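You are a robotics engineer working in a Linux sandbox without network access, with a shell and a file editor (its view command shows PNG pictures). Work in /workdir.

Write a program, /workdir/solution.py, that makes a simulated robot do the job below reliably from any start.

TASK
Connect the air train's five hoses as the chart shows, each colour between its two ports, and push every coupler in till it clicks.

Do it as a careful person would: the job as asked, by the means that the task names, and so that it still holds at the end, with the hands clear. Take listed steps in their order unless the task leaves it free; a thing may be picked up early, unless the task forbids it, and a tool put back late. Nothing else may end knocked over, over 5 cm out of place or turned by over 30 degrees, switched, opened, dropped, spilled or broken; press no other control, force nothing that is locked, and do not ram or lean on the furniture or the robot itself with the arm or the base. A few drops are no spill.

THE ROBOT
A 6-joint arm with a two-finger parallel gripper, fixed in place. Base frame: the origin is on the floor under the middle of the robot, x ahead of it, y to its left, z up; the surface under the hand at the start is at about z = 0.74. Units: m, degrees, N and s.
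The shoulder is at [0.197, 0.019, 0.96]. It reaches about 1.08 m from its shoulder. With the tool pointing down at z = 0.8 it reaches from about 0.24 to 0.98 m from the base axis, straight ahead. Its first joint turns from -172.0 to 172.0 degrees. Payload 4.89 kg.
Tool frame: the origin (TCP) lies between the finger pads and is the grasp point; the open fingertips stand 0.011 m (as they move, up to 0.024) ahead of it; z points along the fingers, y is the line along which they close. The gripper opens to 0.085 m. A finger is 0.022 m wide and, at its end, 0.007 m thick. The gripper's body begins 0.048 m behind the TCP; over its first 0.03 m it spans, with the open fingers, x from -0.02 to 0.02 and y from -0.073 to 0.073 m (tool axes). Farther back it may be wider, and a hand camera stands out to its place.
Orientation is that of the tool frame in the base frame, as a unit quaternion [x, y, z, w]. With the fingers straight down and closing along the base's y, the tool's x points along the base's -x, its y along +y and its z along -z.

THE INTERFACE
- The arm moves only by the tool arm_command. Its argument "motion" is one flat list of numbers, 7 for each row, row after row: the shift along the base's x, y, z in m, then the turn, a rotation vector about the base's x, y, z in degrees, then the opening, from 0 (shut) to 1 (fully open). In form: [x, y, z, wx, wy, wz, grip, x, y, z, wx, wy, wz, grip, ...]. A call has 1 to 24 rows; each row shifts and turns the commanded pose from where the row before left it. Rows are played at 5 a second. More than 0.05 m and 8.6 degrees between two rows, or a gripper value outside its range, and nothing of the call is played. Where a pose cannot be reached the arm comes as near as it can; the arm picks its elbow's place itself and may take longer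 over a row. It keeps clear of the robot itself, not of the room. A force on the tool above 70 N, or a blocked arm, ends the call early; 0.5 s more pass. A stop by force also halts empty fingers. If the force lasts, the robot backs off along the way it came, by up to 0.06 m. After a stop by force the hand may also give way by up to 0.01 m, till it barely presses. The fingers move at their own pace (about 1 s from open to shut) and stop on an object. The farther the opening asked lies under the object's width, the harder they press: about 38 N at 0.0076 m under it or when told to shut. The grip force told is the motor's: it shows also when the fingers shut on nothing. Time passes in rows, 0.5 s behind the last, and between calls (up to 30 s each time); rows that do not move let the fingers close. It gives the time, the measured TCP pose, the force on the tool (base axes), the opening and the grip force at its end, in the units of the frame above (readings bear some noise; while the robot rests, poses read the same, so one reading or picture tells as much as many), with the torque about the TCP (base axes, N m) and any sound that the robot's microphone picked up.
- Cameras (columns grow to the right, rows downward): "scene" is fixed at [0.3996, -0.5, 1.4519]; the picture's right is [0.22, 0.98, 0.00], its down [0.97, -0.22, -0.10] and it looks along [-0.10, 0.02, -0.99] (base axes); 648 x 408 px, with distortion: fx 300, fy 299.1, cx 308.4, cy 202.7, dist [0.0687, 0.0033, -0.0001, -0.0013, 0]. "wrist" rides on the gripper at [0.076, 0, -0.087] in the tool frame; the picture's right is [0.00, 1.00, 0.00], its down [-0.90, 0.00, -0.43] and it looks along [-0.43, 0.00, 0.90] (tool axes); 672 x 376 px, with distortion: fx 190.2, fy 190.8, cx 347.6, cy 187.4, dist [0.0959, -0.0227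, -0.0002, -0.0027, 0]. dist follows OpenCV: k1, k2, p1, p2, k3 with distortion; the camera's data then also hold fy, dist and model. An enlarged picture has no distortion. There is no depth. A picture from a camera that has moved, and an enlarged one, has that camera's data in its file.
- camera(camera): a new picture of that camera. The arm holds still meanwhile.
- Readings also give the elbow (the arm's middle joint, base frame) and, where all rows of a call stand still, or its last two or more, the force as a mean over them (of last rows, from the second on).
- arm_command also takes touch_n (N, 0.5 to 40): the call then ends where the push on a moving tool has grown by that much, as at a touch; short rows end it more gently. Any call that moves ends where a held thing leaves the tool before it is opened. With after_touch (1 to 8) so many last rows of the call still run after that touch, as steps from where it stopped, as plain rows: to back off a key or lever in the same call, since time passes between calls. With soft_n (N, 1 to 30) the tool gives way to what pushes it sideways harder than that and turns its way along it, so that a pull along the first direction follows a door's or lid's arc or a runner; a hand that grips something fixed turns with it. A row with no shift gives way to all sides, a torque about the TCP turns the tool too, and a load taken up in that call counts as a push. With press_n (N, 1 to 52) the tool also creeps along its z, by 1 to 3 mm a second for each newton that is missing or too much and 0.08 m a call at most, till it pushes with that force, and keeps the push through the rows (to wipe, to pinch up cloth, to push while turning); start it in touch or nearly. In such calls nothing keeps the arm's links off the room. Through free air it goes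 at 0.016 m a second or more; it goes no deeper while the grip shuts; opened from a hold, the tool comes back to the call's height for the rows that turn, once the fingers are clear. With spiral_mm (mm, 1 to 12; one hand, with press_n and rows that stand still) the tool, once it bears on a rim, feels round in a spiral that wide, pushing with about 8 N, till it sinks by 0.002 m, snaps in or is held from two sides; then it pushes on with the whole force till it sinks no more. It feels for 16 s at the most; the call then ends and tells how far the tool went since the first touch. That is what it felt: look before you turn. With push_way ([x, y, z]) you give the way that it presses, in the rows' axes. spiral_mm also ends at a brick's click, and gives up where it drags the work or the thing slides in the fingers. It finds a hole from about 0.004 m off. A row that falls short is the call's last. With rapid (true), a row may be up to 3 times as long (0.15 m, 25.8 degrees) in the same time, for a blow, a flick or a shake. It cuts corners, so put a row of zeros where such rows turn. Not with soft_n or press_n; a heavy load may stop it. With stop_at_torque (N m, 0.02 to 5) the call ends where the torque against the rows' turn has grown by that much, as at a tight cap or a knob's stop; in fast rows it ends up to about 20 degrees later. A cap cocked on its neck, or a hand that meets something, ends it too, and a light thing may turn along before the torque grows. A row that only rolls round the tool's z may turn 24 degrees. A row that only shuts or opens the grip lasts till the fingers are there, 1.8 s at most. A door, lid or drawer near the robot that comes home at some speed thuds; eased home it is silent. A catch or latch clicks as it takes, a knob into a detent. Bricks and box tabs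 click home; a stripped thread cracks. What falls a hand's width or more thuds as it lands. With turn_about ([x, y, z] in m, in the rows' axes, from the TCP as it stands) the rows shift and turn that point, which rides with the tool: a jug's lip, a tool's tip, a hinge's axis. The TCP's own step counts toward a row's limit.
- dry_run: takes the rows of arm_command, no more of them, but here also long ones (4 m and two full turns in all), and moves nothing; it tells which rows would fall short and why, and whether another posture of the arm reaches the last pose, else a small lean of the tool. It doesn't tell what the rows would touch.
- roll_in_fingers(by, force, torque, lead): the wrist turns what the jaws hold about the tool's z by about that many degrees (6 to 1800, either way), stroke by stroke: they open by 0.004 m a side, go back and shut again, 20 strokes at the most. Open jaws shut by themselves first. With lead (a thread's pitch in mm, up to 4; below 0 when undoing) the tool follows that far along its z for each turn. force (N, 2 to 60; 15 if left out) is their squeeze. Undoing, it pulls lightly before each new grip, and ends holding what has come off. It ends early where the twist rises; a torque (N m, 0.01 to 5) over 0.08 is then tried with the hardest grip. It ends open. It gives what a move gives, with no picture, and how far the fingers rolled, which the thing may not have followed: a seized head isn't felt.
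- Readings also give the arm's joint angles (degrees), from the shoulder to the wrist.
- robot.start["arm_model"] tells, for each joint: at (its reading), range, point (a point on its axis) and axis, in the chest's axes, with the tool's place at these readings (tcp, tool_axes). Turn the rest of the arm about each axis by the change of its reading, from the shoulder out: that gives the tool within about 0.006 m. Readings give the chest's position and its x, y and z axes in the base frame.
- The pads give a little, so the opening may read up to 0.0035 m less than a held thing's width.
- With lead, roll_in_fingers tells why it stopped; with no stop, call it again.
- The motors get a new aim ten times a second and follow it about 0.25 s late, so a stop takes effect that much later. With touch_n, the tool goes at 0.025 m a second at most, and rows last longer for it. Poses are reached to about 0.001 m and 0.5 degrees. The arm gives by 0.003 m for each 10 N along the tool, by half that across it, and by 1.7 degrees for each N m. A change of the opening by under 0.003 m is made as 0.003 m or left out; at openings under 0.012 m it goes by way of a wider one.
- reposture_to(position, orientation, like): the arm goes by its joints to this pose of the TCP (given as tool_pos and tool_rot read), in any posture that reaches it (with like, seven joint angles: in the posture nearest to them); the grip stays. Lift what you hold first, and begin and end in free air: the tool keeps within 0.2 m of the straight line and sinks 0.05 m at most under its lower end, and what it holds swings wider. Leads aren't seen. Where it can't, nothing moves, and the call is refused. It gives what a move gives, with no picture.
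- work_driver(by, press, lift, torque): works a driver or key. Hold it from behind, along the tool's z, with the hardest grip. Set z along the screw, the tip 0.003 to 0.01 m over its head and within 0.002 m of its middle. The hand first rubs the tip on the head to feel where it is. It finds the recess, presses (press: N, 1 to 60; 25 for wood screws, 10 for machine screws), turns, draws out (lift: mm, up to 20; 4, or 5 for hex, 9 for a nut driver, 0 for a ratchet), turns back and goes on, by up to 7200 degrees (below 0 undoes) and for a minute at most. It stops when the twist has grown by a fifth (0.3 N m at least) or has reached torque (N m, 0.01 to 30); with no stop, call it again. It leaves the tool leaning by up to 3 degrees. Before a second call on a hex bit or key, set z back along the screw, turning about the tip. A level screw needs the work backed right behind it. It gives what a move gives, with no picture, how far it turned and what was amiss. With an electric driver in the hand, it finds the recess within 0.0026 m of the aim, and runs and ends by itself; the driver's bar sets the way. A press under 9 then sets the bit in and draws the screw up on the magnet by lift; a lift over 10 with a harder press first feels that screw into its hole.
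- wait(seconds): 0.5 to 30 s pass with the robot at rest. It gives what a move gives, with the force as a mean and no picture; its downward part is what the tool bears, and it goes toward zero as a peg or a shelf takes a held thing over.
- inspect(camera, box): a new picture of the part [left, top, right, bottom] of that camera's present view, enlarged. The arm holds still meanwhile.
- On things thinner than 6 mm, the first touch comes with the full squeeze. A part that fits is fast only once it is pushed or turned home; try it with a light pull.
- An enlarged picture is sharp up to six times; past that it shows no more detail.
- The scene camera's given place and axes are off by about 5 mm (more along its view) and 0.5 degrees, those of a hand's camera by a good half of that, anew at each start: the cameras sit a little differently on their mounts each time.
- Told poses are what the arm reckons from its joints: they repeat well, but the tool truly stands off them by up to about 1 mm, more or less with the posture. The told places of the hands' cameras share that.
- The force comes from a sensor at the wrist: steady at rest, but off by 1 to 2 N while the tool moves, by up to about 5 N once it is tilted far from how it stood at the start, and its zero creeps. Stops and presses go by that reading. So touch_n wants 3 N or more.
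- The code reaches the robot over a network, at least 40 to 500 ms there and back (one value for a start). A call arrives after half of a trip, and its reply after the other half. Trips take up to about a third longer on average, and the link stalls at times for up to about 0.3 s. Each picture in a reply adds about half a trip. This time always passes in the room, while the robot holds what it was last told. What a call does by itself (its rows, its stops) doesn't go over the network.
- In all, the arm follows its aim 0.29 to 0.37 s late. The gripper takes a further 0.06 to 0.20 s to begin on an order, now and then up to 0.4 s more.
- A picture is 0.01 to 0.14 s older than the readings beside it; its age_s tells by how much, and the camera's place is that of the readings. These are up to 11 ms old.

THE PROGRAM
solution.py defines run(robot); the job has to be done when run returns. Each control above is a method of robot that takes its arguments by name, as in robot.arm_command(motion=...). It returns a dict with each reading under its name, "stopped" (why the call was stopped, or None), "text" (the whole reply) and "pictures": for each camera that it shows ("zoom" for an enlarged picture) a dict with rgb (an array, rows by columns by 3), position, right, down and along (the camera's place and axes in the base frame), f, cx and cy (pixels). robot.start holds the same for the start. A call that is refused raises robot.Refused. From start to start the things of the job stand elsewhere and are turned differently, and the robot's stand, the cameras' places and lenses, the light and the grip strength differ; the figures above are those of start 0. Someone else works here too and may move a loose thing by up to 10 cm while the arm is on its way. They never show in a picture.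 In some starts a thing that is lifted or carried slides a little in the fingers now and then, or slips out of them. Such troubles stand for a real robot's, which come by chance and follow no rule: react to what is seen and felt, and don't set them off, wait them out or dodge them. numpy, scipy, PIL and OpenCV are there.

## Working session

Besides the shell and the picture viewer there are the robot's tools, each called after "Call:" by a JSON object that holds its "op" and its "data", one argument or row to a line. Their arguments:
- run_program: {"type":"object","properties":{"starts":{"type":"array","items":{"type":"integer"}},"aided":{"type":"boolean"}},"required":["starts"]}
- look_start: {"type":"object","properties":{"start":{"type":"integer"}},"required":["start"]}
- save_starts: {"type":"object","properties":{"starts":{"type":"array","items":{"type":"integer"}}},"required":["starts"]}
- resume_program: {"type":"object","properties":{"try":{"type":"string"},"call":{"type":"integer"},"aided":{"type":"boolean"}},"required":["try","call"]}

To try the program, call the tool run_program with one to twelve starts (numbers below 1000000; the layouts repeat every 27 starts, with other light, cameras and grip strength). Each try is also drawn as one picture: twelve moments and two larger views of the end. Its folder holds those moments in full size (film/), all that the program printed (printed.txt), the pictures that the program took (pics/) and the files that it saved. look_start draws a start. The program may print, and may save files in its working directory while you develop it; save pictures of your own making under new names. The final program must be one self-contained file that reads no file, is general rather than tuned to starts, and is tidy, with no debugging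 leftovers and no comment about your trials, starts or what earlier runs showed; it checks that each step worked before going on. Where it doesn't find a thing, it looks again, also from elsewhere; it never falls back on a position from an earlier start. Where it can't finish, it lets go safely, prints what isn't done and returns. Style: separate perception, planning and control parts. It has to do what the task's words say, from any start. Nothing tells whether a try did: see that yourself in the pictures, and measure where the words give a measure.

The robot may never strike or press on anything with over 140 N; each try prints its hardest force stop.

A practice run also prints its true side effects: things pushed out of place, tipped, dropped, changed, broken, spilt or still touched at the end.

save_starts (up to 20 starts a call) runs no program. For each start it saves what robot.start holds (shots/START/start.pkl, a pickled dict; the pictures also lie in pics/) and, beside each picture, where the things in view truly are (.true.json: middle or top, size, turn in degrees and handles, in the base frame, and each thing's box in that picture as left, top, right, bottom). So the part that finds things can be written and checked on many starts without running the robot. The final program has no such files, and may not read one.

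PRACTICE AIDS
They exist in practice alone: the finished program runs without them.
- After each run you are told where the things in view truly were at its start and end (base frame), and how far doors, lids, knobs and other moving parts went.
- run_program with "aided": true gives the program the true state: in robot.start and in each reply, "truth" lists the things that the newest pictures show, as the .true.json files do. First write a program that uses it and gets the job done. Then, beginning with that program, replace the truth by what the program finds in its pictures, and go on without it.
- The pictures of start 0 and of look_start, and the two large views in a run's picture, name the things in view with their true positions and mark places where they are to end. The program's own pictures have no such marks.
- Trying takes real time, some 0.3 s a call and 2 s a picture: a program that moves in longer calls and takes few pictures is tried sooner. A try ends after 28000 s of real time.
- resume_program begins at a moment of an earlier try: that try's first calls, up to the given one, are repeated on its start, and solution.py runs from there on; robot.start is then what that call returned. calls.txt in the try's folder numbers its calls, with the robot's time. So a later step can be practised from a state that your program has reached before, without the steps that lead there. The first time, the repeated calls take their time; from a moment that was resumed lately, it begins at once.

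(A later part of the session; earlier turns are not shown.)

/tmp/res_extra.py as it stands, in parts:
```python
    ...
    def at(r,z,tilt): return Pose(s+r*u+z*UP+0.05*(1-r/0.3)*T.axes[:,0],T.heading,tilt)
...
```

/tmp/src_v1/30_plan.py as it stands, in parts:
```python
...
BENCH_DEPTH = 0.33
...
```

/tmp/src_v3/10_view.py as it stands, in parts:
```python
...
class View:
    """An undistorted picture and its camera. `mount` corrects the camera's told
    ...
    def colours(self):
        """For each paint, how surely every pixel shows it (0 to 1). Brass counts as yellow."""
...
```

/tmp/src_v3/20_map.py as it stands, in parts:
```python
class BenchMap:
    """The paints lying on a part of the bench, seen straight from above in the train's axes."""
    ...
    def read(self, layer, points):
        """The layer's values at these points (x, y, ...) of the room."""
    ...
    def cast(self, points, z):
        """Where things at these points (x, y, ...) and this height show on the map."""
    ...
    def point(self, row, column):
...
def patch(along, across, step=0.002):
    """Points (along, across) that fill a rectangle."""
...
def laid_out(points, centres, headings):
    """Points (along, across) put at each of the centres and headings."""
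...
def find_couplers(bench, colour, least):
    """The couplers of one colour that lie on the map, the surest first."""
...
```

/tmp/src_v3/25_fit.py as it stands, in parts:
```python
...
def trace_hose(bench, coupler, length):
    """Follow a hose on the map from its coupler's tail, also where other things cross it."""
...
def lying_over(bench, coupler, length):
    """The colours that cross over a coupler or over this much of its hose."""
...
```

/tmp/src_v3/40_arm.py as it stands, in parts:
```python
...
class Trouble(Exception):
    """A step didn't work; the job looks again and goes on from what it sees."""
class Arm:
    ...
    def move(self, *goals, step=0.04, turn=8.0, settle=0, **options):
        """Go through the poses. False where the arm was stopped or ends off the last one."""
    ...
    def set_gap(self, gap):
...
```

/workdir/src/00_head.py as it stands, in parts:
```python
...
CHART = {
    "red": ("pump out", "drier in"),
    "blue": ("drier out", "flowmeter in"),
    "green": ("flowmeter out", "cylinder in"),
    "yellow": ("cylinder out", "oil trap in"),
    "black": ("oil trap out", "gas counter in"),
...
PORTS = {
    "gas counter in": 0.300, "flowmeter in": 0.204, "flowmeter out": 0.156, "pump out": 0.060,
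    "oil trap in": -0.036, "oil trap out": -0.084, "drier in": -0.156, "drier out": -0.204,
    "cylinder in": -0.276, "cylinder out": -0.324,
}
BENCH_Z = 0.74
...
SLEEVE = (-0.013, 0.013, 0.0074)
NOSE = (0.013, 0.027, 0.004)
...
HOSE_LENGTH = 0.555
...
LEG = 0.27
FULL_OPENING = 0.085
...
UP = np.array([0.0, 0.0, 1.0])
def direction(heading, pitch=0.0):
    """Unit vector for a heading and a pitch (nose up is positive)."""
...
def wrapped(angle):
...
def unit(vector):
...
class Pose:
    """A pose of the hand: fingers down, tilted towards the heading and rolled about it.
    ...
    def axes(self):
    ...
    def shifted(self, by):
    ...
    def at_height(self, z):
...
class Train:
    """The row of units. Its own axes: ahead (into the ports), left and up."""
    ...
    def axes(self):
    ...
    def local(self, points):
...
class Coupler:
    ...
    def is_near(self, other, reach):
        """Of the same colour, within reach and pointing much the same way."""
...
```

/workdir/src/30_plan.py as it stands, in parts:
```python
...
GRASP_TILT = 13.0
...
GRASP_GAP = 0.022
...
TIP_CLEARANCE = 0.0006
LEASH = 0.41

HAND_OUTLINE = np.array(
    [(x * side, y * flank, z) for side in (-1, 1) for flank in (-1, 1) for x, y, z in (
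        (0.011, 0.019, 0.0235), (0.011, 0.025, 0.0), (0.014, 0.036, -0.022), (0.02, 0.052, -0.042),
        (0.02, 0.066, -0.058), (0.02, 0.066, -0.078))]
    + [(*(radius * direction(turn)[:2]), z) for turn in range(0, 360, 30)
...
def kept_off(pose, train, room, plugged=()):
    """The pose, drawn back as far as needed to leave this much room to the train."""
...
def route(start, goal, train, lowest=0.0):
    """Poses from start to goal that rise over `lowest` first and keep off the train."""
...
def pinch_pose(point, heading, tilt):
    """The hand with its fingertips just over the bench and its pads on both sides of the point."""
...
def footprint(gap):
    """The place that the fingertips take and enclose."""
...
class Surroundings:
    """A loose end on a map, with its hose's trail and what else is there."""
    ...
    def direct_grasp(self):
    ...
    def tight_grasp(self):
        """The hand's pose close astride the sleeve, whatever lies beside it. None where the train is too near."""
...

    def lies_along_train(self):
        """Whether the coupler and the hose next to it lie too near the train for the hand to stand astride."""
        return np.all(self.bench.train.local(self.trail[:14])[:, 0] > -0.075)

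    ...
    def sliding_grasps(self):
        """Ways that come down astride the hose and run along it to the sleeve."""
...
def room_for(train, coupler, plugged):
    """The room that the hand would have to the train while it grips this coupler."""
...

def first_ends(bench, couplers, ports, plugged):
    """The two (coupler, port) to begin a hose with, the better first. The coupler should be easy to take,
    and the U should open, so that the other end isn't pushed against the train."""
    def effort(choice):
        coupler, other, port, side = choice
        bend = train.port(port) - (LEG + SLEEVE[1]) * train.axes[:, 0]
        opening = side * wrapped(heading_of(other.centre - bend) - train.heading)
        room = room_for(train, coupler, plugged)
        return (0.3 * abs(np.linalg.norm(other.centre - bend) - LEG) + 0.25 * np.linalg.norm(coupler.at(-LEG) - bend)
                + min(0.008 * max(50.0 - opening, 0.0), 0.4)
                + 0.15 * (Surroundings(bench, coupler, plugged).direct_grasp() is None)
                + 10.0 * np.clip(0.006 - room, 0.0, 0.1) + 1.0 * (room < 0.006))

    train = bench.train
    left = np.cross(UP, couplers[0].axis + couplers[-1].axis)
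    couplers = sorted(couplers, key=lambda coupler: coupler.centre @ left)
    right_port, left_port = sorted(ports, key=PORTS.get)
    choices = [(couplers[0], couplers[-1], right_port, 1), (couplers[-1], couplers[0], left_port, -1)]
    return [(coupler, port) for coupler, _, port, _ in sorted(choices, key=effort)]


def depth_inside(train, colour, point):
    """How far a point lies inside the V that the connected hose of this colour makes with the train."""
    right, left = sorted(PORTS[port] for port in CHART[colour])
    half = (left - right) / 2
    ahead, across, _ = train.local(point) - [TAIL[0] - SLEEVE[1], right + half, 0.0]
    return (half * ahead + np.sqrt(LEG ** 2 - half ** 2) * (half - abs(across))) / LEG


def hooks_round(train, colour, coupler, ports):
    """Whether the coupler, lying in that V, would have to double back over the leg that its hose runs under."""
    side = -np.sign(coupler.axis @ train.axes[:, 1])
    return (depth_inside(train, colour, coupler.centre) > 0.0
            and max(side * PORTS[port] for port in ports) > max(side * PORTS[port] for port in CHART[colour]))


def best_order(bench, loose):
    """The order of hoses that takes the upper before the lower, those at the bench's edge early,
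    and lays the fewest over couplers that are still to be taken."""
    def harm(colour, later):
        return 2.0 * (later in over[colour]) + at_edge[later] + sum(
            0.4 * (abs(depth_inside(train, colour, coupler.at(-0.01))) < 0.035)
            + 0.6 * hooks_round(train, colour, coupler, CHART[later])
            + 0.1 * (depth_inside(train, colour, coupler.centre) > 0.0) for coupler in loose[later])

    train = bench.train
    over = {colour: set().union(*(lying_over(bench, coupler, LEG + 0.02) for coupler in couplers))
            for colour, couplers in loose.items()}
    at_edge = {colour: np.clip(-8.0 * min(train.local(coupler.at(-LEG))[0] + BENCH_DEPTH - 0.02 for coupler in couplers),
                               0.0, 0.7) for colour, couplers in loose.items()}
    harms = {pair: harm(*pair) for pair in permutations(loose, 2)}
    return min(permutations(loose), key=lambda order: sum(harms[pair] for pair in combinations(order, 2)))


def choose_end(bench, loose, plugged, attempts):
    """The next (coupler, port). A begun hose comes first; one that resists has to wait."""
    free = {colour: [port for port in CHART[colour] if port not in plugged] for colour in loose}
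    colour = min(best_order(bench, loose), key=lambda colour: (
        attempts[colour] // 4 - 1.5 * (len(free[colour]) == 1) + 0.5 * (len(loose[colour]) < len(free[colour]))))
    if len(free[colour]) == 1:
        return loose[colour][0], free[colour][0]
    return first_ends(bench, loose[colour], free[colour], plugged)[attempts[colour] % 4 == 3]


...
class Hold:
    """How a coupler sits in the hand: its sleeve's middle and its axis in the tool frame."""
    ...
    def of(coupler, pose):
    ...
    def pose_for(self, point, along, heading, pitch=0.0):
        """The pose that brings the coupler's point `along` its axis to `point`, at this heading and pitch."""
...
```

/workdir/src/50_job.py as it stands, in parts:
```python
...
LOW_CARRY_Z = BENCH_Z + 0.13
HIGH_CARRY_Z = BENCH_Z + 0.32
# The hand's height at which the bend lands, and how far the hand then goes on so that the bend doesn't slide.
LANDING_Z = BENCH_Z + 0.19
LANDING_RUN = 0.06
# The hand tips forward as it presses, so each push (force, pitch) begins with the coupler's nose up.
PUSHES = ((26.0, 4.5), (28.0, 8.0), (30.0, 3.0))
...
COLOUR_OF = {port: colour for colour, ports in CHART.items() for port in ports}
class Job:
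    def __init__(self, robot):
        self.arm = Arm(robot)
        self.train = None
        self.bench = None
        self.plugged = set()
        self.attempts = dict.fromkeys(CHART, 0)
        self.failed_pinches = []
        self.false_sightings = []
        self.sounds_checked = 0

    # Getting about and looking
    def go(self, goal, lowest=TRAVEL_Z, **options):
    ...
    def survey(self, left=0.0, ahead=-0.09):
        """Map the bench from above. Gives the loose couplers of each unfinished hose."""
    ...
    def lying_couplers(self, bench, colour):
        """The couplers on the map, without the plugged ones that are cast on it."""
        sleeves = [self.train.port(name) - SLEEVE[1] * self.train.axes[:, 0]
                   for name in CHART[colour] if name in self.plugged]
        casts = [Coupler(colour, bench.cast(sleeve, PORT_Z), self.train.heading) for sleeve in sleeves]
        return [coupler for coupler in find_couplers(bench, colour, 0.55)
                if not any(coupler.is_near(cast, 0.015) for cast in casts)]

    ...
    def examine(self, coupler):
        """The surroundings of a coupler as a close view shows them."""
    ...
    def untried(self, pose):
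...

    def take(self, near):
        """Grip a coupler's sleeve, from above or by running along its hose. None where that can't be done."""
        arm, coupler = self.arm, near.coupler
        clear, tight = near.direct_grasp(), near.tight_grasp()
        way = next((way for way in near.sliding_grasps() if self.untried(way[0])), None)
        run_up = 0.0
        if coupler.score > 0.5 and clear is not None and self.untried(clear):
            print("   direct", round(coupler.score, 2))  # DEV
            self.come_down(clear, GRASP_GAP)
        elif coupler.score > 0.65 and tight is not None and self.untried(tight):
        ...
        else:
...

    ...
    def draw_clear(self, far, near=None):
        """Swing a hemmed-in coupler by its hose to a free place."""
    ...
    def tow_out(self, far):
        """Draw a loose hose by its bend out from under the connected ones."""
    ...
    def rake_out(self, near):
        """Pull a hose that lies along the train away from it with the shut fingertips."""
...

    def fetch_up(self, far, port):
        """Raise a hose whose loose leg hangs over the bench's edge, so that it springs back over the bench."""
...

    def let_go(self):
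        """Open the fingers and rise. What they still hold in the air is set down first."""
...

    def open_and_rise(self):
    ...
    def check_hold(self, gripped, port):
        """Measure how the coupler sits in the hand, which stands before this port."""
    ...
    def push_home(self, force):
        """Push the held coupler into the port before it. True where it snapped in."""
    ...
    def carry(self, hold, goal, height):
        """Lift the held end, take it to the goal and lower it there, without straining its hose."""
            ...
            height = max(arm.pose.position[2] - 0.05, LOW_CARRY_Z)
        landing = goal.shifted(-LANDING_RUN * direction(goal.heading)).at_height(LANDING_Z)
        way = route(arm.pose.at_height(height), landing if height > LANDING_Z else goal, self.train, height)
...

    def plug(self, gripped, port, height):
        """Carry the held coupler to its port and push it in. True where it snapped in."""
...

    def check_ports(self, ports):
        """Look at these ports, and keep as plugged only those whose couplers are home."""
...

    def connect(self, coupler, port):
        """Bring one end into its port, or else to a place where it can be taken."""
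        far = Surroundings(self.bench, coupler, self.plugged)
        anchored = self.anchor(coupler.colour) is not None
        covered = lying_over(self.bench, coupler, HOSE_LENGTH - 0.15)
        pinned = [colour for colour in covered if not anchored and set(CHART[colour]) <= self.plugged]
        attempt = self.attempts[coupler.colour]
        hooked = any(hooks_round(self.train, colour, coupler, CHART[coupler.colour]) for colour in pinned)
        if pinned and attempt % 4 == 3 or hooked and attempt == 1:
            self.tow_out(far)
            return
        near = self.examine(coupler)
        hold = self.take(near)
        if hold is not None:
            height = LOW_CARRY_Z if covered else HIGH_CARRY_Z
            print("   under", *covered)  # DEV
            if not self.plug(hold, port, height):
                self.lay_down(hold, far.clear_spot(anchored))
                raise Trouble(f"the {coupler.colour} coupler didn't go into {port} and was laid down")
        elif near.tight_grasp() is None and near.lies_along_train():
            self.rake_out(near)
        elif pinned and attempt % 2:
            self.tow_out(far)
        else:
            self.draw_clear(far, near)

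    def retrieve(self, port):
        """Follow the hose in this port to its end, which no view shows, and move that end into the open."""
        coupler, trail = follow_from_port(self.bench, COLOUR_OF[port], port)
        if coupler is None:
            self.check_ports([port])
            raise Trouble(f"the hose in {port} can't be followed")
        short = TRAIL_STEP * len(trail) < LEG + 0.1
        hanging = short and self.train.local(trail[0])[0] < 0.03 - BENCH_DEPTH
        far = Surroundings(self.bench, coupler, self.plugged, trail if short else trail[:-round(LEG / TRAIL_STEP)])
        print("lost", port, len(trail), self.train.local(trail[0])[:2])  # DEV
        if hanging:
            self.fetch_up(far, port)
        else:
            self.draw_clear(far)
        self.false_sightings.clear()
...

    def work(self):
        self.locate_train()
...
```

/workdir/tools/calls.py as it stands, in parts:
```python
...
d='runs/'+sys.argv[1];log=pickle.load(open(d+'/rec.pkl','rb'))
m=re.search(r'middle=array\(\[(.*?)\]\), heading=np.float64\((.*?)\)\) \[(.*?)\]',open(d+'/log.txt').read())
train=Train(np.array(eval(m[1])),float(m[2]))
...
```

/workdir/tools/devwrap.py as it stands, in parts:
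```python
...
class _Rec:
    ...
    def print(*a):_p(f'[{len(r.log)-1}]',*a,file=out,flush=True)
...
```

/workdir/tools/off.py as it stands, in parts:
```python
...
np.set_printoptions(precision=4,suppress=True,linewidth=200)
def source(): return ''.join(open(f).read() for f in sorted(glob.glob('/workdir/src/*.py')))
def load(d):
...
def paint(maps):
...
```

View /tmp/s8.png

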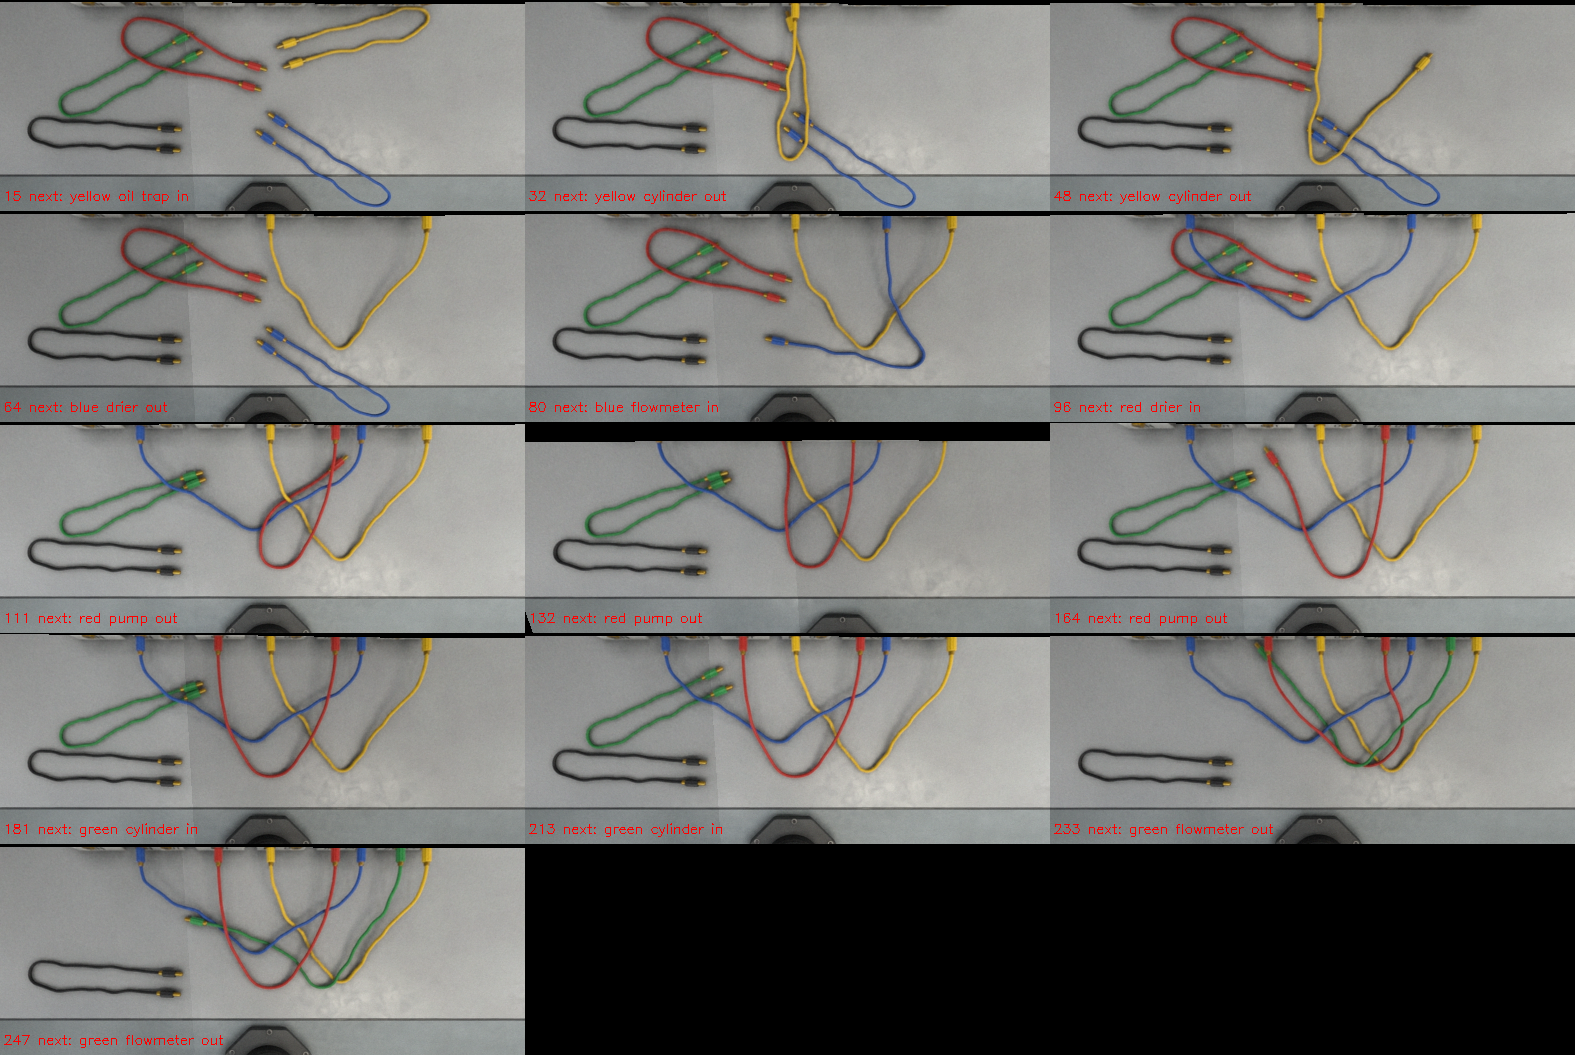

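```bash
cd /workdir; cp -r src /tmp/src_v4; python3 - <<'E'
import re
def sub(path, old, new, count=1):
    s=open(path).read()
    assert old in s, (path, old[:60])
    open(path,'w').write(s.replace(old,new,count))
def cut(path, start, end, new=''):
    s=open(path).read()
    i=s.index(start); j=s.index(end,i)
    open(path,'w').write(s[:i]+new+s[j:])
P='src/30_plan.py'
cut(P,'def first_ends(','def depth_inside(','''def clearances(bench, colours):
    """For each cell of the map, how far it is to the nearest hose of these colours."""
    things = ndimage.binary_opening(sum(bench.paint[colour] for colour in colours) > 0.55, np.ones((4, 4)))
    return ndimage.distance_transform_edt(~things) * bench.cell


def landing_aim(bench, colour, port, tried=()):
    """Where to set the free end of a hanging hose down while its other end goes to this port,
    so that it comes to lie in the open. Gives (the risk that it doesn't, that place)."""
    train = bench.train
    side = np.sign(sum(PORTS[name] for name in CHART[colour]) - 2 * PORTS[port])
    bend = train.place(-0.335, PORTS[port] - 0.02 * side, BENCH_Z)
    free = clearances(bench, set(CHART) - {colour})
    scatter = patch((-0.02, 0.02), (-0.02, 0.02), 0.01)
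    options = []
    for opening in np.arange(36.0, 73.0, 3.0):
        heading = train.heading + side * opening
        places = laid_out(scatter, bend + 0.28 * direction(heading), np.array(heading))
        room = np.min([bench.read(free, bench.cast(places, BENCH_Z + height)) for height in (0.004, 0.03)], axis=0)
        aim = bend + 0.3 * direction(heading + side * 7.0)
        risk = (1.0 - np.mean(np.clip((room - 0.005) / 0.025, 0.0, 1.0)) + 0.004 * abs(opening - 58.0)
                + 0.5 * sum(np.linalg.norm(aim - other) < 0.03 for other in tried))
        options.append((risk, aim))
    return min(options, key=lambda option: option[0])


def laying_way(aim, goal, train):
    """Poses that lower a hose hanging from the hand: its free end on to the aim, then the held end to the goal."""
    ahead = train.axes[:, 0]
    start = aim + 0.05 * ahead
    way = [Pose(start + share * (goal.position - start), train.heading, tilt).at_height(BENCH_Z + height)
           for share, height, tilt in LAYING]
    return [kept_off(pose, train, 0.02) for pose in way] + [goal.shifted(-0.04 * ahead).at_height(LANDING_Z), goal]


def is_right_end(bench, coupler, couplers):
    """Whether this is the right one of a hose's two couplers, as they point."""
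    others = [other for other in couplers if other is not coupler]
    if others:
        return np.cross(coupler.axis + others[0].axis, others[0].centre - coupler.centre)[2] > 0
    trail = trace_hose(bench, coupler, LEG + 0.1)
    return np.cross(coupler.centre - trail[len(trail) * 2 // 3], trail[-1] - coupler.centre)[2] > 0


def first_ends(bench, couplers, plugged):
    """The (coupler, port) that a hose can be begun with, the better first. Each coupler belongs to the port
    that leaves the U untwisted. It should be easy to take, and the other end should land in the open."""
    def effort(choice):
        coupler, port = choice
        room = room_for(bench.train, coupler, plugged)
        return (landing_aim(bench, coupler.colour, port)[0]
                + 0.6 * (Surroundings(bench, coupler, plugged).direct_grasp() is None)
                + 10.0 * np.clip(0.006 - room, 0.0, 0.1) + 1.5 * (room < 0.006))

    left_port, right_port = sorted(CHART[couplers[0].colour], key=PORTS.get, reverse=True)
    return sorted(((coupler, right_port if is_right_end(bench, coupler, couplers) else left_port)
                   for coupler in couplers), key=effort)


''')
cut(P,'def hooks_round(','def best_order(')
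sub(P,'''            + 0.6 * hooks_round(train, colour, coupler, CHART[later])
            + 0.1 *''','''            + 0.2 *''')
sub(P,'''np.clip(-8.0 * min(train.local(coupler.at(-LEG))[0] + BENCH_DEPTH - 0.02 for coupler in couplers),
                               0.0, 0.7)''','''np.clip(-25.0 * min(train.local(coupler.at(-LEG))[0] + BENCH_DEPTH - 0.01 for coupler in couplers),
                               0.0, 1.6)''')
sub(P,'''    return first_ends(bench, loose[colour], free[colour], plugged)[attempts[colour] % 4 == 3]''',
'''    return first_ends(bench, loose[colour], plugged)[-(attempts[colour] % 4 == 3)]''')
sub(P,'''LEASH = 0.41
''','''LEASH = 0.41
# The hand's way down with a hose that hangs from it: (share of the way to the port, height, tilt).
LAYING = ((0.0, 0.62, 45.0), (0.0, 0.55, 45.0), (0.4, 0.48, 40.0), (0.67, 0.4, 30.0), (0.87, 0.3, 20.0))
# The hand's height at which the hose's bend lands.
LANDING_Z = BENCH_Z + 0.19
''')
sub(P,'''    def lies_along_train(self):''','''    def beside_connected(self):
        """Whether a hose that sits in a port runs where the fingers would take the coupler."""
        place = laid_out(footprint(GRASP_GAP + 0.01), self.coupler.centre, np.array(self.coupler.heading))
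        layers = [self.bench.paint[colour] * self.obstacles for colour, ports in CHART.items()
                  if colour != self.coupler.colour and self.plugged & set(ports)]
        return any(np.sum(self.bench.read(layer, place) > 0.55) > 40 for layer in layers)

    def lies_along_train(self):''')

J='src/50_job.py'
cut(J,"# The hand's height at which the bend lands","# The hand tips forward")
sub(J,'''        self.false_sightings = []
''','''        self.false_sightings = []
        self.aims = {colour: [] for colour in CHART}
''')
sub(J,"if not any(coupler.is_near(cast, 0.015) for cast in casts)]","if not any(coupler.is_near(cast, 0.028) for cast in casts)]")
sub(J,'''    def take(self, near):
        """Grip a coupler's sleeve, from above or by running along its hose. None where that can't be done."""
        arm, coupler = self.arm, near.coupler
        clear, tight = near.direct_grasp(), near.tight_grasp()
        way = next((way for way in near.sliding_grasps() if self.untried(way[0])), None)
''','''    def take(self, near, insist):
        """Grip a coupler's sleeve, from above or by running along its hose. None where that can't be done.
        Only on insisting do the fingers press in beside a connected hose."""
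        arm, coupler = self.arm, near.coupler
        clear, tight, way = near.direct_grasp(), None, None
        if insist or not near.beside_connected():
            tight = near.tight_grasp()
            way = next((way for way in near.sliding_grasps() if self.untried(way[0])), None)
''')
cut(J,'    def fetch_up(','    def let_go(')
sub(J,"landing = goal.shifted(-LANDING_RUN * direction(goal.heading))","landing = goal.shifted(-0.06 * direction(goal.heading))")
cut(J,'    def plug(self','    def check_ports(','''    def hoist_and_lay(self, hold, goal, port):
        """Lift a hose by the held end till it hangs free, and lay it out with that end at the goal."""
        arm = self.arm
        risk, aim = landing_aim(self.bench, hold.colour, port, self.aims[hold.colour])
        print("   aim", self.train.local(aim)[:2], round(risk, 2))  # DEV
        top, *way = laying_way(aim, goal, self.train)
        half_way = kept_off(arm.pose.at_height(HIGH_CARRY_Z), self.train, 0.03)
        if not (arm.move(half_way, step=0.01, touch_n=6.0)
                and arm.move(*route(arm.pose, replace(top, position=half_way.position), self.train))
                and (arm.move(top, step=0.01, touch_n=6.0, settle=5) or not arm.reading["stopped"])):
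            print("   hoist stopped", self.train.local(arm.pose.position), arm.reading["stopped"], arm.force)  # DEV
            raise Trouble(f"the {hold.colour} hose " + ("is caught" if arm.holding else "slipped out"))
        self.aims[hold.colour].append(aim)
        if not arm.move(*way, step=0.02, settle=1):
            raise Trouble(f"the {hold.colour} coupler didn't get where it should")

    def plug(self, gripped, port, covered=False):
        """Carry the held coupler to its port and push it in, or else lay it down again."""
        arm, ahead = self.arm, self.train.axes[:, 0]

        def before(hold, distance, pitch=0.0):
            return hold.pose_for(self.train.port(port) - distance * ahead, NOSE[1], self.train.heading, pitch)

        if self.anchor(gripped.colour) is None:
            self.hoist_and_lay(gripped, before(gripped, 0.032), port)
        else:
            self.carry(gripped, before(gripped, 0.032), LOW_CARRY_Z if covered else HIGH_CARRY_Z)
        for force, pitch in PUSHES:
            hold = self.check_hold(gripped, port)
            if hold is None or not hold.fit_to_push:
                break
            if arm.move(before(hold, 0.012, pitch), before(hold, 0.003, pitch), step=0.008) and self.push_home(force):
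                self.plugged.add(port)
                self.open_and_rise()
                return
            arm.move(arm.pose.shifted(-0.02 * ahead), step=0.005)
            arm.move(before(gripped, 0.032), settle=1)
        spot = setting_spot(self.bench, gripped.colour, port)
        down = gripped.pose_for(spot.centre, 0.0, spot.heading)
        self.carry(gripped, kept_off(down.shifted(0.02 * UP), self.train, 0.02), LOW_CARRY_Z)
        raise Trouble(f"the {gripped.colour} coupler didn't go into {port}")

    def grip_in_port(self, port):
        """Grip the sleeve of the coupler in this port. Gives the hold, or None."""
        arm, ahead = self.arm, self.train.axes[:, 0]
        level = Coupler(COLOUR_OF[port], np.append(self.train.middle, BENCH_Z + SLEEVE[2]), self.train.heading)
        hold = Hold.of(level, pinch_pose(level.at(-0.004), self.train.heading, GRASP_TILT))
        pose = hold.pose_for(self.train.port(port), SLEEVE[1], self.train.heading)
        arm.grip = 0.028 / FULL_OPENING
        self.go(pose.shifted(0.03 * UP - 0.008 * ahead))
        if not arm.move(pose, step=0.004, touch_n=5.0):
            return None
        arm.set_gap(0.0)
        return hold if arm.holding else None

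    def reseat(self, port):
        """Push home a coupler that sits loosely in its port."""
        if self.grip_in_port(port):
            self.push_home(PUSHES[0][0])
        self.open_and_rise()

    def lay_anew(self, port):
        """Draw the coupler out of this port by its sleeve and lay its hose out afresh."""
        print("anew", COLOUR_OF[port], port)  # DEV
        hold = self.grip_in_port(port)
        if hold is None or not self.arm.move(self.arm.pose.shifted(-0.04 * self.train.axes[:, 0]),
                                             step=0.004, touch_n=20.0):
            self.open_and_rise()
            self.check_ports([port])
            raise Trouble(f"the coupler in {port} couldn't be taken out")
        self.plugged.discard(port)
        self.sounds_checked = len(self.arm.sounds)
        self.plug(hold, port)

''')
cut(J,'    def connect(self','    def work(self','''    def connect(self, coupler, port):
        """Bring one end into its port, or else to a place where it can be taken."""
        far = Surroundings(self.bench, coupler, self.plugged)
        anchor, attempt = self.anchor(coupler.colour), self.attempts[coupler.colour]
        covered = lying_over(self.bench, coupler, HOSE_LENGTH - 0.15)
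        pinned = anchor is None and any(set(CHART[colour]) <= self.plugged for colour in covered)
        if pinned and attempt % 4 == 3:
            self.tow_out(far)
            return
        near = self.examine(coupler)
        hold = self.take(near, insist=attempt > 3)
        if hold is not None:
            print("   under", *covered)  # DEV
            self.plug(hold, port, bool(covered))
            self.attempts[coupler.colour] = 0
        elif anchor is not None and (attempt % 2 == 0 or near.lies_along_train()):
            self.lay_anew(anchor)
        elif near.tight_grasp() is None and near.lies_along_train():
            self.rake_out(near)
        elif pinned and attempt % 2:
            self.tow_out(far)
        else:
            self.draw_clear(far, near)

    def next_step(self):
        begun = [port for port in self.plugged if not set(CHART[COLOUR_OF[port]]) <= self.plugged]
        wanted = {COLOUR_OF[port] for port in begun if self.attempts[COLOUR_OF[port]] < 6}
        for left, ahead in ((0.0, -0.09), (0.16, -0.12), (-0.16, -0.12)):
            loose = self.survey(left, ahead)
            if loose and wanted <= set(loose):
                break
        hidden = [port for port in begun if COLOUR_OF[port] not in loose and (COLOUR_OF[port] in wanted or not loose)]
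        if not loose and not hidden:
            self.false_sightings.clear()
            self.check_ports(PORTS)
            return
        coupler, port = (None, hidden[0]) if hidden else choose_end(self.bench, loose, self.plugged, self.attempts)
        self.attempts[COLOUR_OF[port]] += 1
        if self.attempts[COLOUR_OF[port]] % 4 == 1:
            self.failed_pinches.clear()
        try:
            if hidden:
                self.lay_anew(port)
            else:
                print("end", coupler.colour, port, self.train.local(coupler.centre)[:2].round(3), round(wrapped(coupler.heading - self.train.heading)), round(coupler.score, 2), "".join(c[0] * len(v) if c != "black" else "k" * len(v) for c, v in loose.items()))  # DEV
                self.connect(coupler, port)
        except Trouble as trouble:
            print(f"Trying again: {trouble}.")
            self.let_go()

''')
sub(P,'def laying_way(','''def setting_spot(bench, colour, port):
    """A clear place before this port to lay down a coupler that won't go in."""
    train = bench.train
    free = clearances(bench, set(CHART) - {colour})
    spots = [Coupler(colour, train.place(ahead, PORTS[port] + aside, BENCH_Z + SLEEVE[2]), train.heading)
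             for ahead in (-0.075, -0.09) for aside in np.arange(-0.1, 0.101, 0.01)]
    middle = train.place(-0.075, sum(PORTS[name] for name in CHART[colour]) / 4 + PORTS[port] / 2, BENCH_Z)
    return max(spots, key=lambda spot: min(bench.read(free, bench.cast(spot.centre, BENCH_Z + 0.02)[None])[0], 0.035)
               - 0.1 * np.linalg.norm(spot.centre - middle))


def laying_way(''')
E
cat > /tmp/ord.py <<'E'
import sys,re;sys.path.insert(0,'/workdir/tools')
from off import *
exec(source())
for d in sys.argv[1:]:
    log=load(d)
    t=open(f'{d}/log.txt').read()
    m=re.search(r'middle=array\(\[(.*?)\]\), heading=np.float64\((.*?)\)\) \[(.*?)\]',t)
    train=Train(np.array(eval(m[1])),float(m[2]));mount=np.array(m[3].split(),float)
    i=int(re.search(r'\[(\d+)\] end ',t)[1])
    bench=BenchMap([View(log[k][2]['pictures']['zoom'],mount) for k in (i-1,i)],train,(-0.38,0.01),(-0.58,0.58))
    loose={c:find_couplers(bench,c,0.55)[:2] for c in CHART}
    o=best_order(bench,loose)
    print(d,o,{c:round(min(train.local(k.at(-LEG))[0] for k in v),2) for c,v in loose.items() if c in('blue','black')})
    for c,p in first_ends(bench,loose[o[0]],set()):
        r,a=landing_aim(bench,c.colour,p);print('    ',p,train.local(c.centre)[:2].round(2),round(r,2),train.local(a)[:2].round(2),is_right_end(bench,c,loose[o[0]]),is_right_end(bench,c,[c]))
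E
python3 /tmp/ord.py runs/019_start* runs/017_start{0,1,2,4,9,21} | sed 's/np.float64//g'; tools/build.sh
```

```text
runs/019_start11 ('yellow', 'green', 'blue', 'red', 'black') {'blue': (-0.34), 'black': (-0.16)}
     cylinder out [-0.09 -0.17] 0.0 [-0.2  -0.07] True True
     oil trap in [-0.13 -0.15] 0.0 [-0.2  -0.29] False False
runs/019_start12 ('blue', 'yellow', 'red', 'green', 'black') {'blue': (-0.37), 'black': (-0.34)}
     drier out [-0.26 -0.03] 0.07 [-0.26  0.07] True True
     flowmeter in [-0.3  -0.02] 0.12 [-0.22 -0.05] False False
runs/019_start14 ('yellow', 'red', 'green', 'black', 'blue') {'blue': (-0.18), 'black': (-0.09)}
     oil trap in [-0.08 -0.09] 0.04 [-0.26 -0.31] False False
     cylinder out [-0.04 -0.08] 0.22 [-0.12 -0.14] True True
runs/019_start20 ('yellow', 'green', 'red', 'blue', 'black') {'blue': (-0.22), 'black': (-0.14)}
     cylinder out [-0.15 -0.05] 0.04 [-0.18 -0.09] True False
     oil trap in [-0.18 -0.05] 0.06 [-0.15 -0.25] False True
runs/019_start3 ('yellow', 'blue', 'red', 'green', 'black') {'blue': (-0.41), 'black': (-0.31)}
     oil trap in [-0.23  0.  ] 0.0 [-0.2  -0.29] False False
     cylinder out [-0.18 -0.01] 0.0 [-0.2  -0.07] True True
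runs/019_start8 ('blue', 'yellow', 'red', 'green', 'black') {'blue': (-0.42), 'black': (-0.24)}
     drier out [-0.22 -0.06] 0.03 [-0.23  0.06] True True
     flowmeter in [-0.26 -0.03] 0.48 [-0.28 -0.07] False True
runs/017_start0 ('yellow', 'green', 'red', 'blue', 'black') {'blue': (-0.19), 'black': (-0.31)}
     oil trap in [-0.08 -0.17] 0.06 [-0.15 -0.25] False False
     cylinder out [-0.04 -0.18] 0.02 [-0.19 -0.08] True True
runs/017_start1 ('black', 'red', 'yellow', 'green', 'blue') {'blue': (-0.14), 'black': (-0.11)}
     oil trap out [-0.25  0.09] 0.05 [-0.15  0.13] True True
     gas counter in [-0.21  0.07] 0.11 [-0.18  0.07] False False
runs/017_start2 ('blue', 'yellow', 'green', 'red', 'black') {'blue': (-0.35), 'black': (-0.31)}
     flowmeter in [-0.24 -0.15] 0.0 [-0.2  -0.05] False False
     drier out [-0.2  -0.17] 0.0 [-0.2   0.05] True True
runs/017_start4 ('yellow', 'red', 'green', 'black', 'blue') {'blue': (-0.13), 'black': (-0.17)}
     cylinder out [-0.13 -0.12] 0.03 [-0.25 -0.06] True True
     oil trap in [-0.17 -0.12] 0.04 [-0.16 -0.26] False False
runs/017_start9 ('yellow', 'black', 'red', 'green', 'blue') {'blue': (-0.18), 'black': (-0.27)}
     cylinder out [-0.08 -0.13] 0.03 [-0.19 -0.08] True True
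     oil trap in [-0.12 -0.14] 0.05 [-0.15 -0.25] False False
runs/017_start21 ('black', 'yellow', 'green', 'red', 'blue') {'blue': (-0.2), 'black': (-0.38)}
     gas counter in [-0.24  0.16] 0.0 [-0.2   0.05] False False
     oil trap out [-0.28  0.14] 0.02 [-0.19  0.16] True False
```

```bash
cd /workdir; cat > tools/ed.py <<'E'
def sub(path, old, new, count=1):
    s=open(path).read()
    assert old in s, (path, old[:60])
    open(path,'w').write(s.replace(old,new,count))
def cut(path, start, end, new=''):
    s=open(path).read()
    i=s.index(start); j=s.index(end,i) if end else len(s)
    open(path,'w').write(s[:i]+new+s[j:])
H,V,M,F,P,A,J=['/workdir/src/'+n for n in ('00_head.py','10_view.py','20_map.py','25_fit.py','30_plan.py','40_arm.py','50_job.py')]
E
python3 - <<'E'
exec(open('/workdir/tools/ed.py').read())
cut(P,'def is_right_end(','def first_ends(','''def is_right_end(bench, coupler, couplers):
    """Whether this is the right one of a hose's two couplers, as they point."""
    others = [other for other in couplers if other is not coupler]
    if others:
        return np.cross(coupler.axis + others[0].axis, others[0].centre - coupler.centre)[2] > 0
    trail = trace_hose(bench, coupler, LEG - 0.05)
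    beside = np.arange(0.01, 0.1, 0.002)[:, None, None] * np.cross(UP, unit(coupler.centre - trail[-1]))
    left, right = (bench.read(bench.paint[coupler.colour], trail + side * beside).sum() for side in (1, -1))
    return left > right


''')
E
python3 /tmp/ord.py runs/019_start* runs/017_start{0,1,2,4,9,21} | grep -c -e 'True False' -e 'False True'; tools/build.sh
```

```text
2
```

Call:
{"op": "run_program", "data": {
  "starts": [3,12,20,8],
  "aided": true
}}

```text
start 3: the program ran to its end; ended at 1353 s after 691 calls; force stops 0; side effects: black hose a on the floor; black hose b on the floor; picture: runs/023_start3/film.png
truly, at the start (base frame, m): red hose middle [0.572, -0.315, 0.744]; red coupler middle [0.451, -0.403, 0.747], turned 140.0 degrees; red coupler middle [0.47, -0.441, 0.747], turned -88.0 degrees; blue hose middle [0.176, -0.38, 0.737]; blue coupler middle [0.325, -0.326, 0.748], turned 96.0 degrees; blue coupler middle [0.334, -0.367, 0.747], turned 102.0 degrees; green hose middle [0.744, -0.268, 0.744]; green coupler middle [0.604, -0.329, 0.747], turned 110.0 degrees; green coupler middle [0.618, -0.368, 0.747], turned -72.0 degrees; yellow hose middle [0.27, -0.423, 0.745]; yellow coupler middle [0.394, -0.326, 0.747], turned 123.0 degrees; yellow coupler middle [0.416, -0.361, 0.747], turned -64.0 degrees; black hose middle [0.505, -0.112, 0.744]; black coupler middle [0.383, -0.215, 0.747], turned 138.0 degrees; black coupler middle [0.414, -0.243, 0.747], turned -43.0 degrees
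truly, at the end (base frame, m): red hose middle [0.388, -0.43, 0.76]; red coupler middle [0.43, -0.594, 0.782], turned 44.0 degrees; red coupler middle [0.582, -0.441, 0.782], turned -129.0 degrees; blue hose middle [0.46, -0.404, 0.761]; blue coupler middle [0.683, -0.339, 0.782], turned 49.0 degrees; blue coupler middle [0.396, -0.627, 0.782], turned 46.0 degrees; green hose middle [0.421, -0.452, 0.77]; green coupler middle [0.345, -0.678, 0.782], turned -131.0 degrees; green coupler middle [0.65, -0.373, 0.782], turned 49.0 degrees; yellow hose middle [0.314, -0.507, 0.76]; yellow coupler middle [0.514, -0.509, 0.782], turned 49.0 degrees; yellow coupler middle [0.311, -0.712, 0.782], turned -173.0 degrees
[691] Not done: black to gas counter in, black to oil trap out.
[691] cpu 64.0

start 12: the program ran to its end; ended at 746 s after 293 calls; force stops 0; side effects: none; picture: runs/023_start12/film.png
truly, at the start (base frame, m): red hose middle [0.61, -0.237, 0.746]; red coupler middle [0.492, -0.309, 0.747], turned 103.0 degrees; red coupler middle [0.498, -0.351, 0.748], turned 37.0 degrees; blue hose middle [0.232, -0.347, 0.742]; blue coupler middle [0.363, -0.256, 0.747], turned 115.0 degrees; blue coupler middle [0.382, -0.294, 0.747], turned 117.0 degrees; green hose middle [0.603, -0.277, 0.744]; green coupler middle [0.521, -0.414, 0.747], turned 158.0 degrees; green coupler middle [0.56, -0.431, 0.747], turned -24.0 degrees; yellow hose middle [0.323, -0.537, 0.744]; yellow coupler middle [0.468, -0.47, 0.747], turned -75.0 degrees; yellow coupler middle [0.48, -0.51, 0.747], turned 108.0 degrees; black hose middle [0.616, -0.002, 0.743]; black coupler middle [0.525, -0.132, 0.747], turned -28.0 degrees; black coupler middle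 [0.562, -0.151, 0.747], turned -27.0 degrees
truly, at the end (base frame, m): red hose middle [0.448, -0.391, 0.768]; red coupler middle [0.618, -0.405, 0.782], turned -137.0 degrees; red coupler middle [0.465, -0.558, 0.782], turned -136.0 degrees; blue hose middle [0.514, -0.361, 0.762]; blue coupler middle [0.719, -0.303, 0.782], turned 45.0 degrees; blue coupler middle [0.431, -0.591, 0.782], turned 45.0 degrees; green hose middle [0.458, -0.415, 0.767]; green coupler middle [0.38, -0.643, 0.782], turned -134.0 degrees; green coupler middle [0.685, -0.338, 0.782], turned -132.0 degrees; yellow hose middle [0.35, -0.477, 0.756]; yellow coupler middle [0.55, -0.474, 0.782], turned -154.0 degrees; yellow coupler middle [0.346, -0.677, 0.782], turned -164.0 degrees; black hose middle [0.562, -0.29, 0.76]; black coupler middle [0.516, -0.507, 0.782], turned 44.0 degrees; black coupler middle [0.787, -0.236, 0.782], turned 43.0 degrees
[293] All five hoses are connected and clicked home.
[293] cpu 35.6

start 20: the program ran to its end; ended at 1226 s after 728 calls; force stops 0; side effects: black hose a on the floor; black hose b on the floor; picture: runs/023_start20/film.png
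truly, at the start (base frame, m): red hose middle [0.533, -0.367, 0.746]; red coupler middle [0.477, -0.519, 0.747], turned -13.0 degrees; red coupler middle [0.553, -0.527, 0.747], turned -1.0 degrees; blue hose middle [0.186, -0.622, 0.744]; blue coupler middle [0.269, -0.481, 0.747], turned -40.0 degrees; blue coupler middle [0.284, -0.505, 0.747], turned 155.0 degrees; green hose middle [0.574, -0.32, 0.748]; green coupler middle [0.457, -0.43, 0.747], turned 131.0 degrees; green coupler middle [0.515, -0.458, 0.748], turned 145.0 degrees; yellow hose middle [0.255, -0.545, 0.749]; yellow coupler middle [0.382, -0.466, 0.748], turned -15.0 degrees; yellow coupler middle [0.406, -0.49, 0.748], turned -86.0 degrees; black hose middle [0.589, -0.256, 0.747]; black coupler middle [0.427, -0.28, 0.747], turned 107.0 degrees; black coupler middle [0.449, -0.328, 0.748], turned -16.0 degrees
truly, at the end (base frame, m): red hose middle [0.398, -0.485, 0.762]; red coupler middle [0.429, -0.664, 0.782], turned -139.0 degrees; red coupler middle [0.582, -0.512, 0.782], turned -135.0 degrees; blue hose middle [0.457, -0.473, 0.77]; blue coupler middle [0.684, -0.41, 0.782], turned 44.0 degrees; blue coupler middle [0.396, -0.698, 0.782], turned 44.0 degrees; green hose middle [0.439, -0.538, 0.775]; green coupler middle [0.345, -0.749, 0.782], turned 44.0 degrees; green coupler middle [0.649, -0.444, 0.782], turned -134.0 degrees; yellow hose middle [0.327, -0.595, 0.76]; yellow coupler middle [0.514, -0.58, 0.782], turned -116.0 degrees; yellow coupler middle [0.311, -0.783, 0.782], turned -135.0 degrees; black hose middle [0.094, -0.27, 0.035]; black coupler middle [0.061, -0.429, 0.008], turned 131.0 degrees
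[728] Not done: black to gas counter in, black to oil trap out.
[728] cpu 73.5

start 8: the program ran to its end; ended at 703 s after 230 calls; force stops 0; side effects: none; picture: runs/023_start8/film.png
truly, at the start (base frame, m): red hose middle [0.731, -0.402, 0.748]; red coupler middle [0.581, -0.452, 0.747], turned 140.0 degrees; red coupler middle [0.601, -0.488, 0.747], turned -99.0 degrees; blue hose middle [0.337, -0.454, 0.74]; blue coupler middle [0.488, -0.403, 0.747], turned 99.0 degrees; blue coupler middle [0.496, -0.444, 0.747], turned 101.0 degrees; green hose middle [0.775, -0.27, 0.744]; green coupler middle [0.705, -0.414, 0.747], turned 166.0 degrees; green coupler middle [0.745, -0.427, 0.747], turned -3.0 degrees; yellow hose middle [0.492, -0.693, 0.744]; yellow coupler middle [0.551, -0.546, 0.747], turned 168.0 degrees; yellow coupler middle [0.589, -0.565, 0.747], turned 156.0 degrees; black hose middle [0.739, -0.159, 0.744]; black coupler middle [0.607, -0.249, 0.747], turned 132.0 degrees; black coupler middle [0.635, -0.28, 0.747], turned -49.0 degrees
truly, at the end (base frame, m): red hose middle [0.539, -0.484, 0.759]; red coupler middle [0.571, -0.664, 0.782], turned -124.0 degrees; red coupler middle [0.724, -0.512, 0.782], turned -131.0 degrees; blue hose middle [0.6, -0.475, 0.76]; blue coupler middle [0.825, -0.41, 0.782], turned 53.0 degrees; blue coupler middle [0.537, -0.698, 0.782], turned 46.0 degrees; green hose middle [0.563, -0.52, 0.769]; green coupler middle [0.486, -0.749, 0.782], turned -131.0 degrees; green coupler middle [0.791, -0.444, 0.782], turned -134.0 degrees; yellow hose middle [0.457, -0.581, 0.76]; yellow coupler middle [0.656, -0.58, 0.782], turned -140.0 degrees; yellow coupler middle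 [0.452, -0.783, 0.782], turned -127.0 degrees; black hose middle [0.671, -0.393, 0.765]; black coupler middle [0.622, -0.613, 0.782], turned 38.0 degrees; black coupler middle [0.893, -0.342, 0.782], turned -136.0 degrees
[230] All five hoses are connected and clicked home.
[230] cpu 26.0
```

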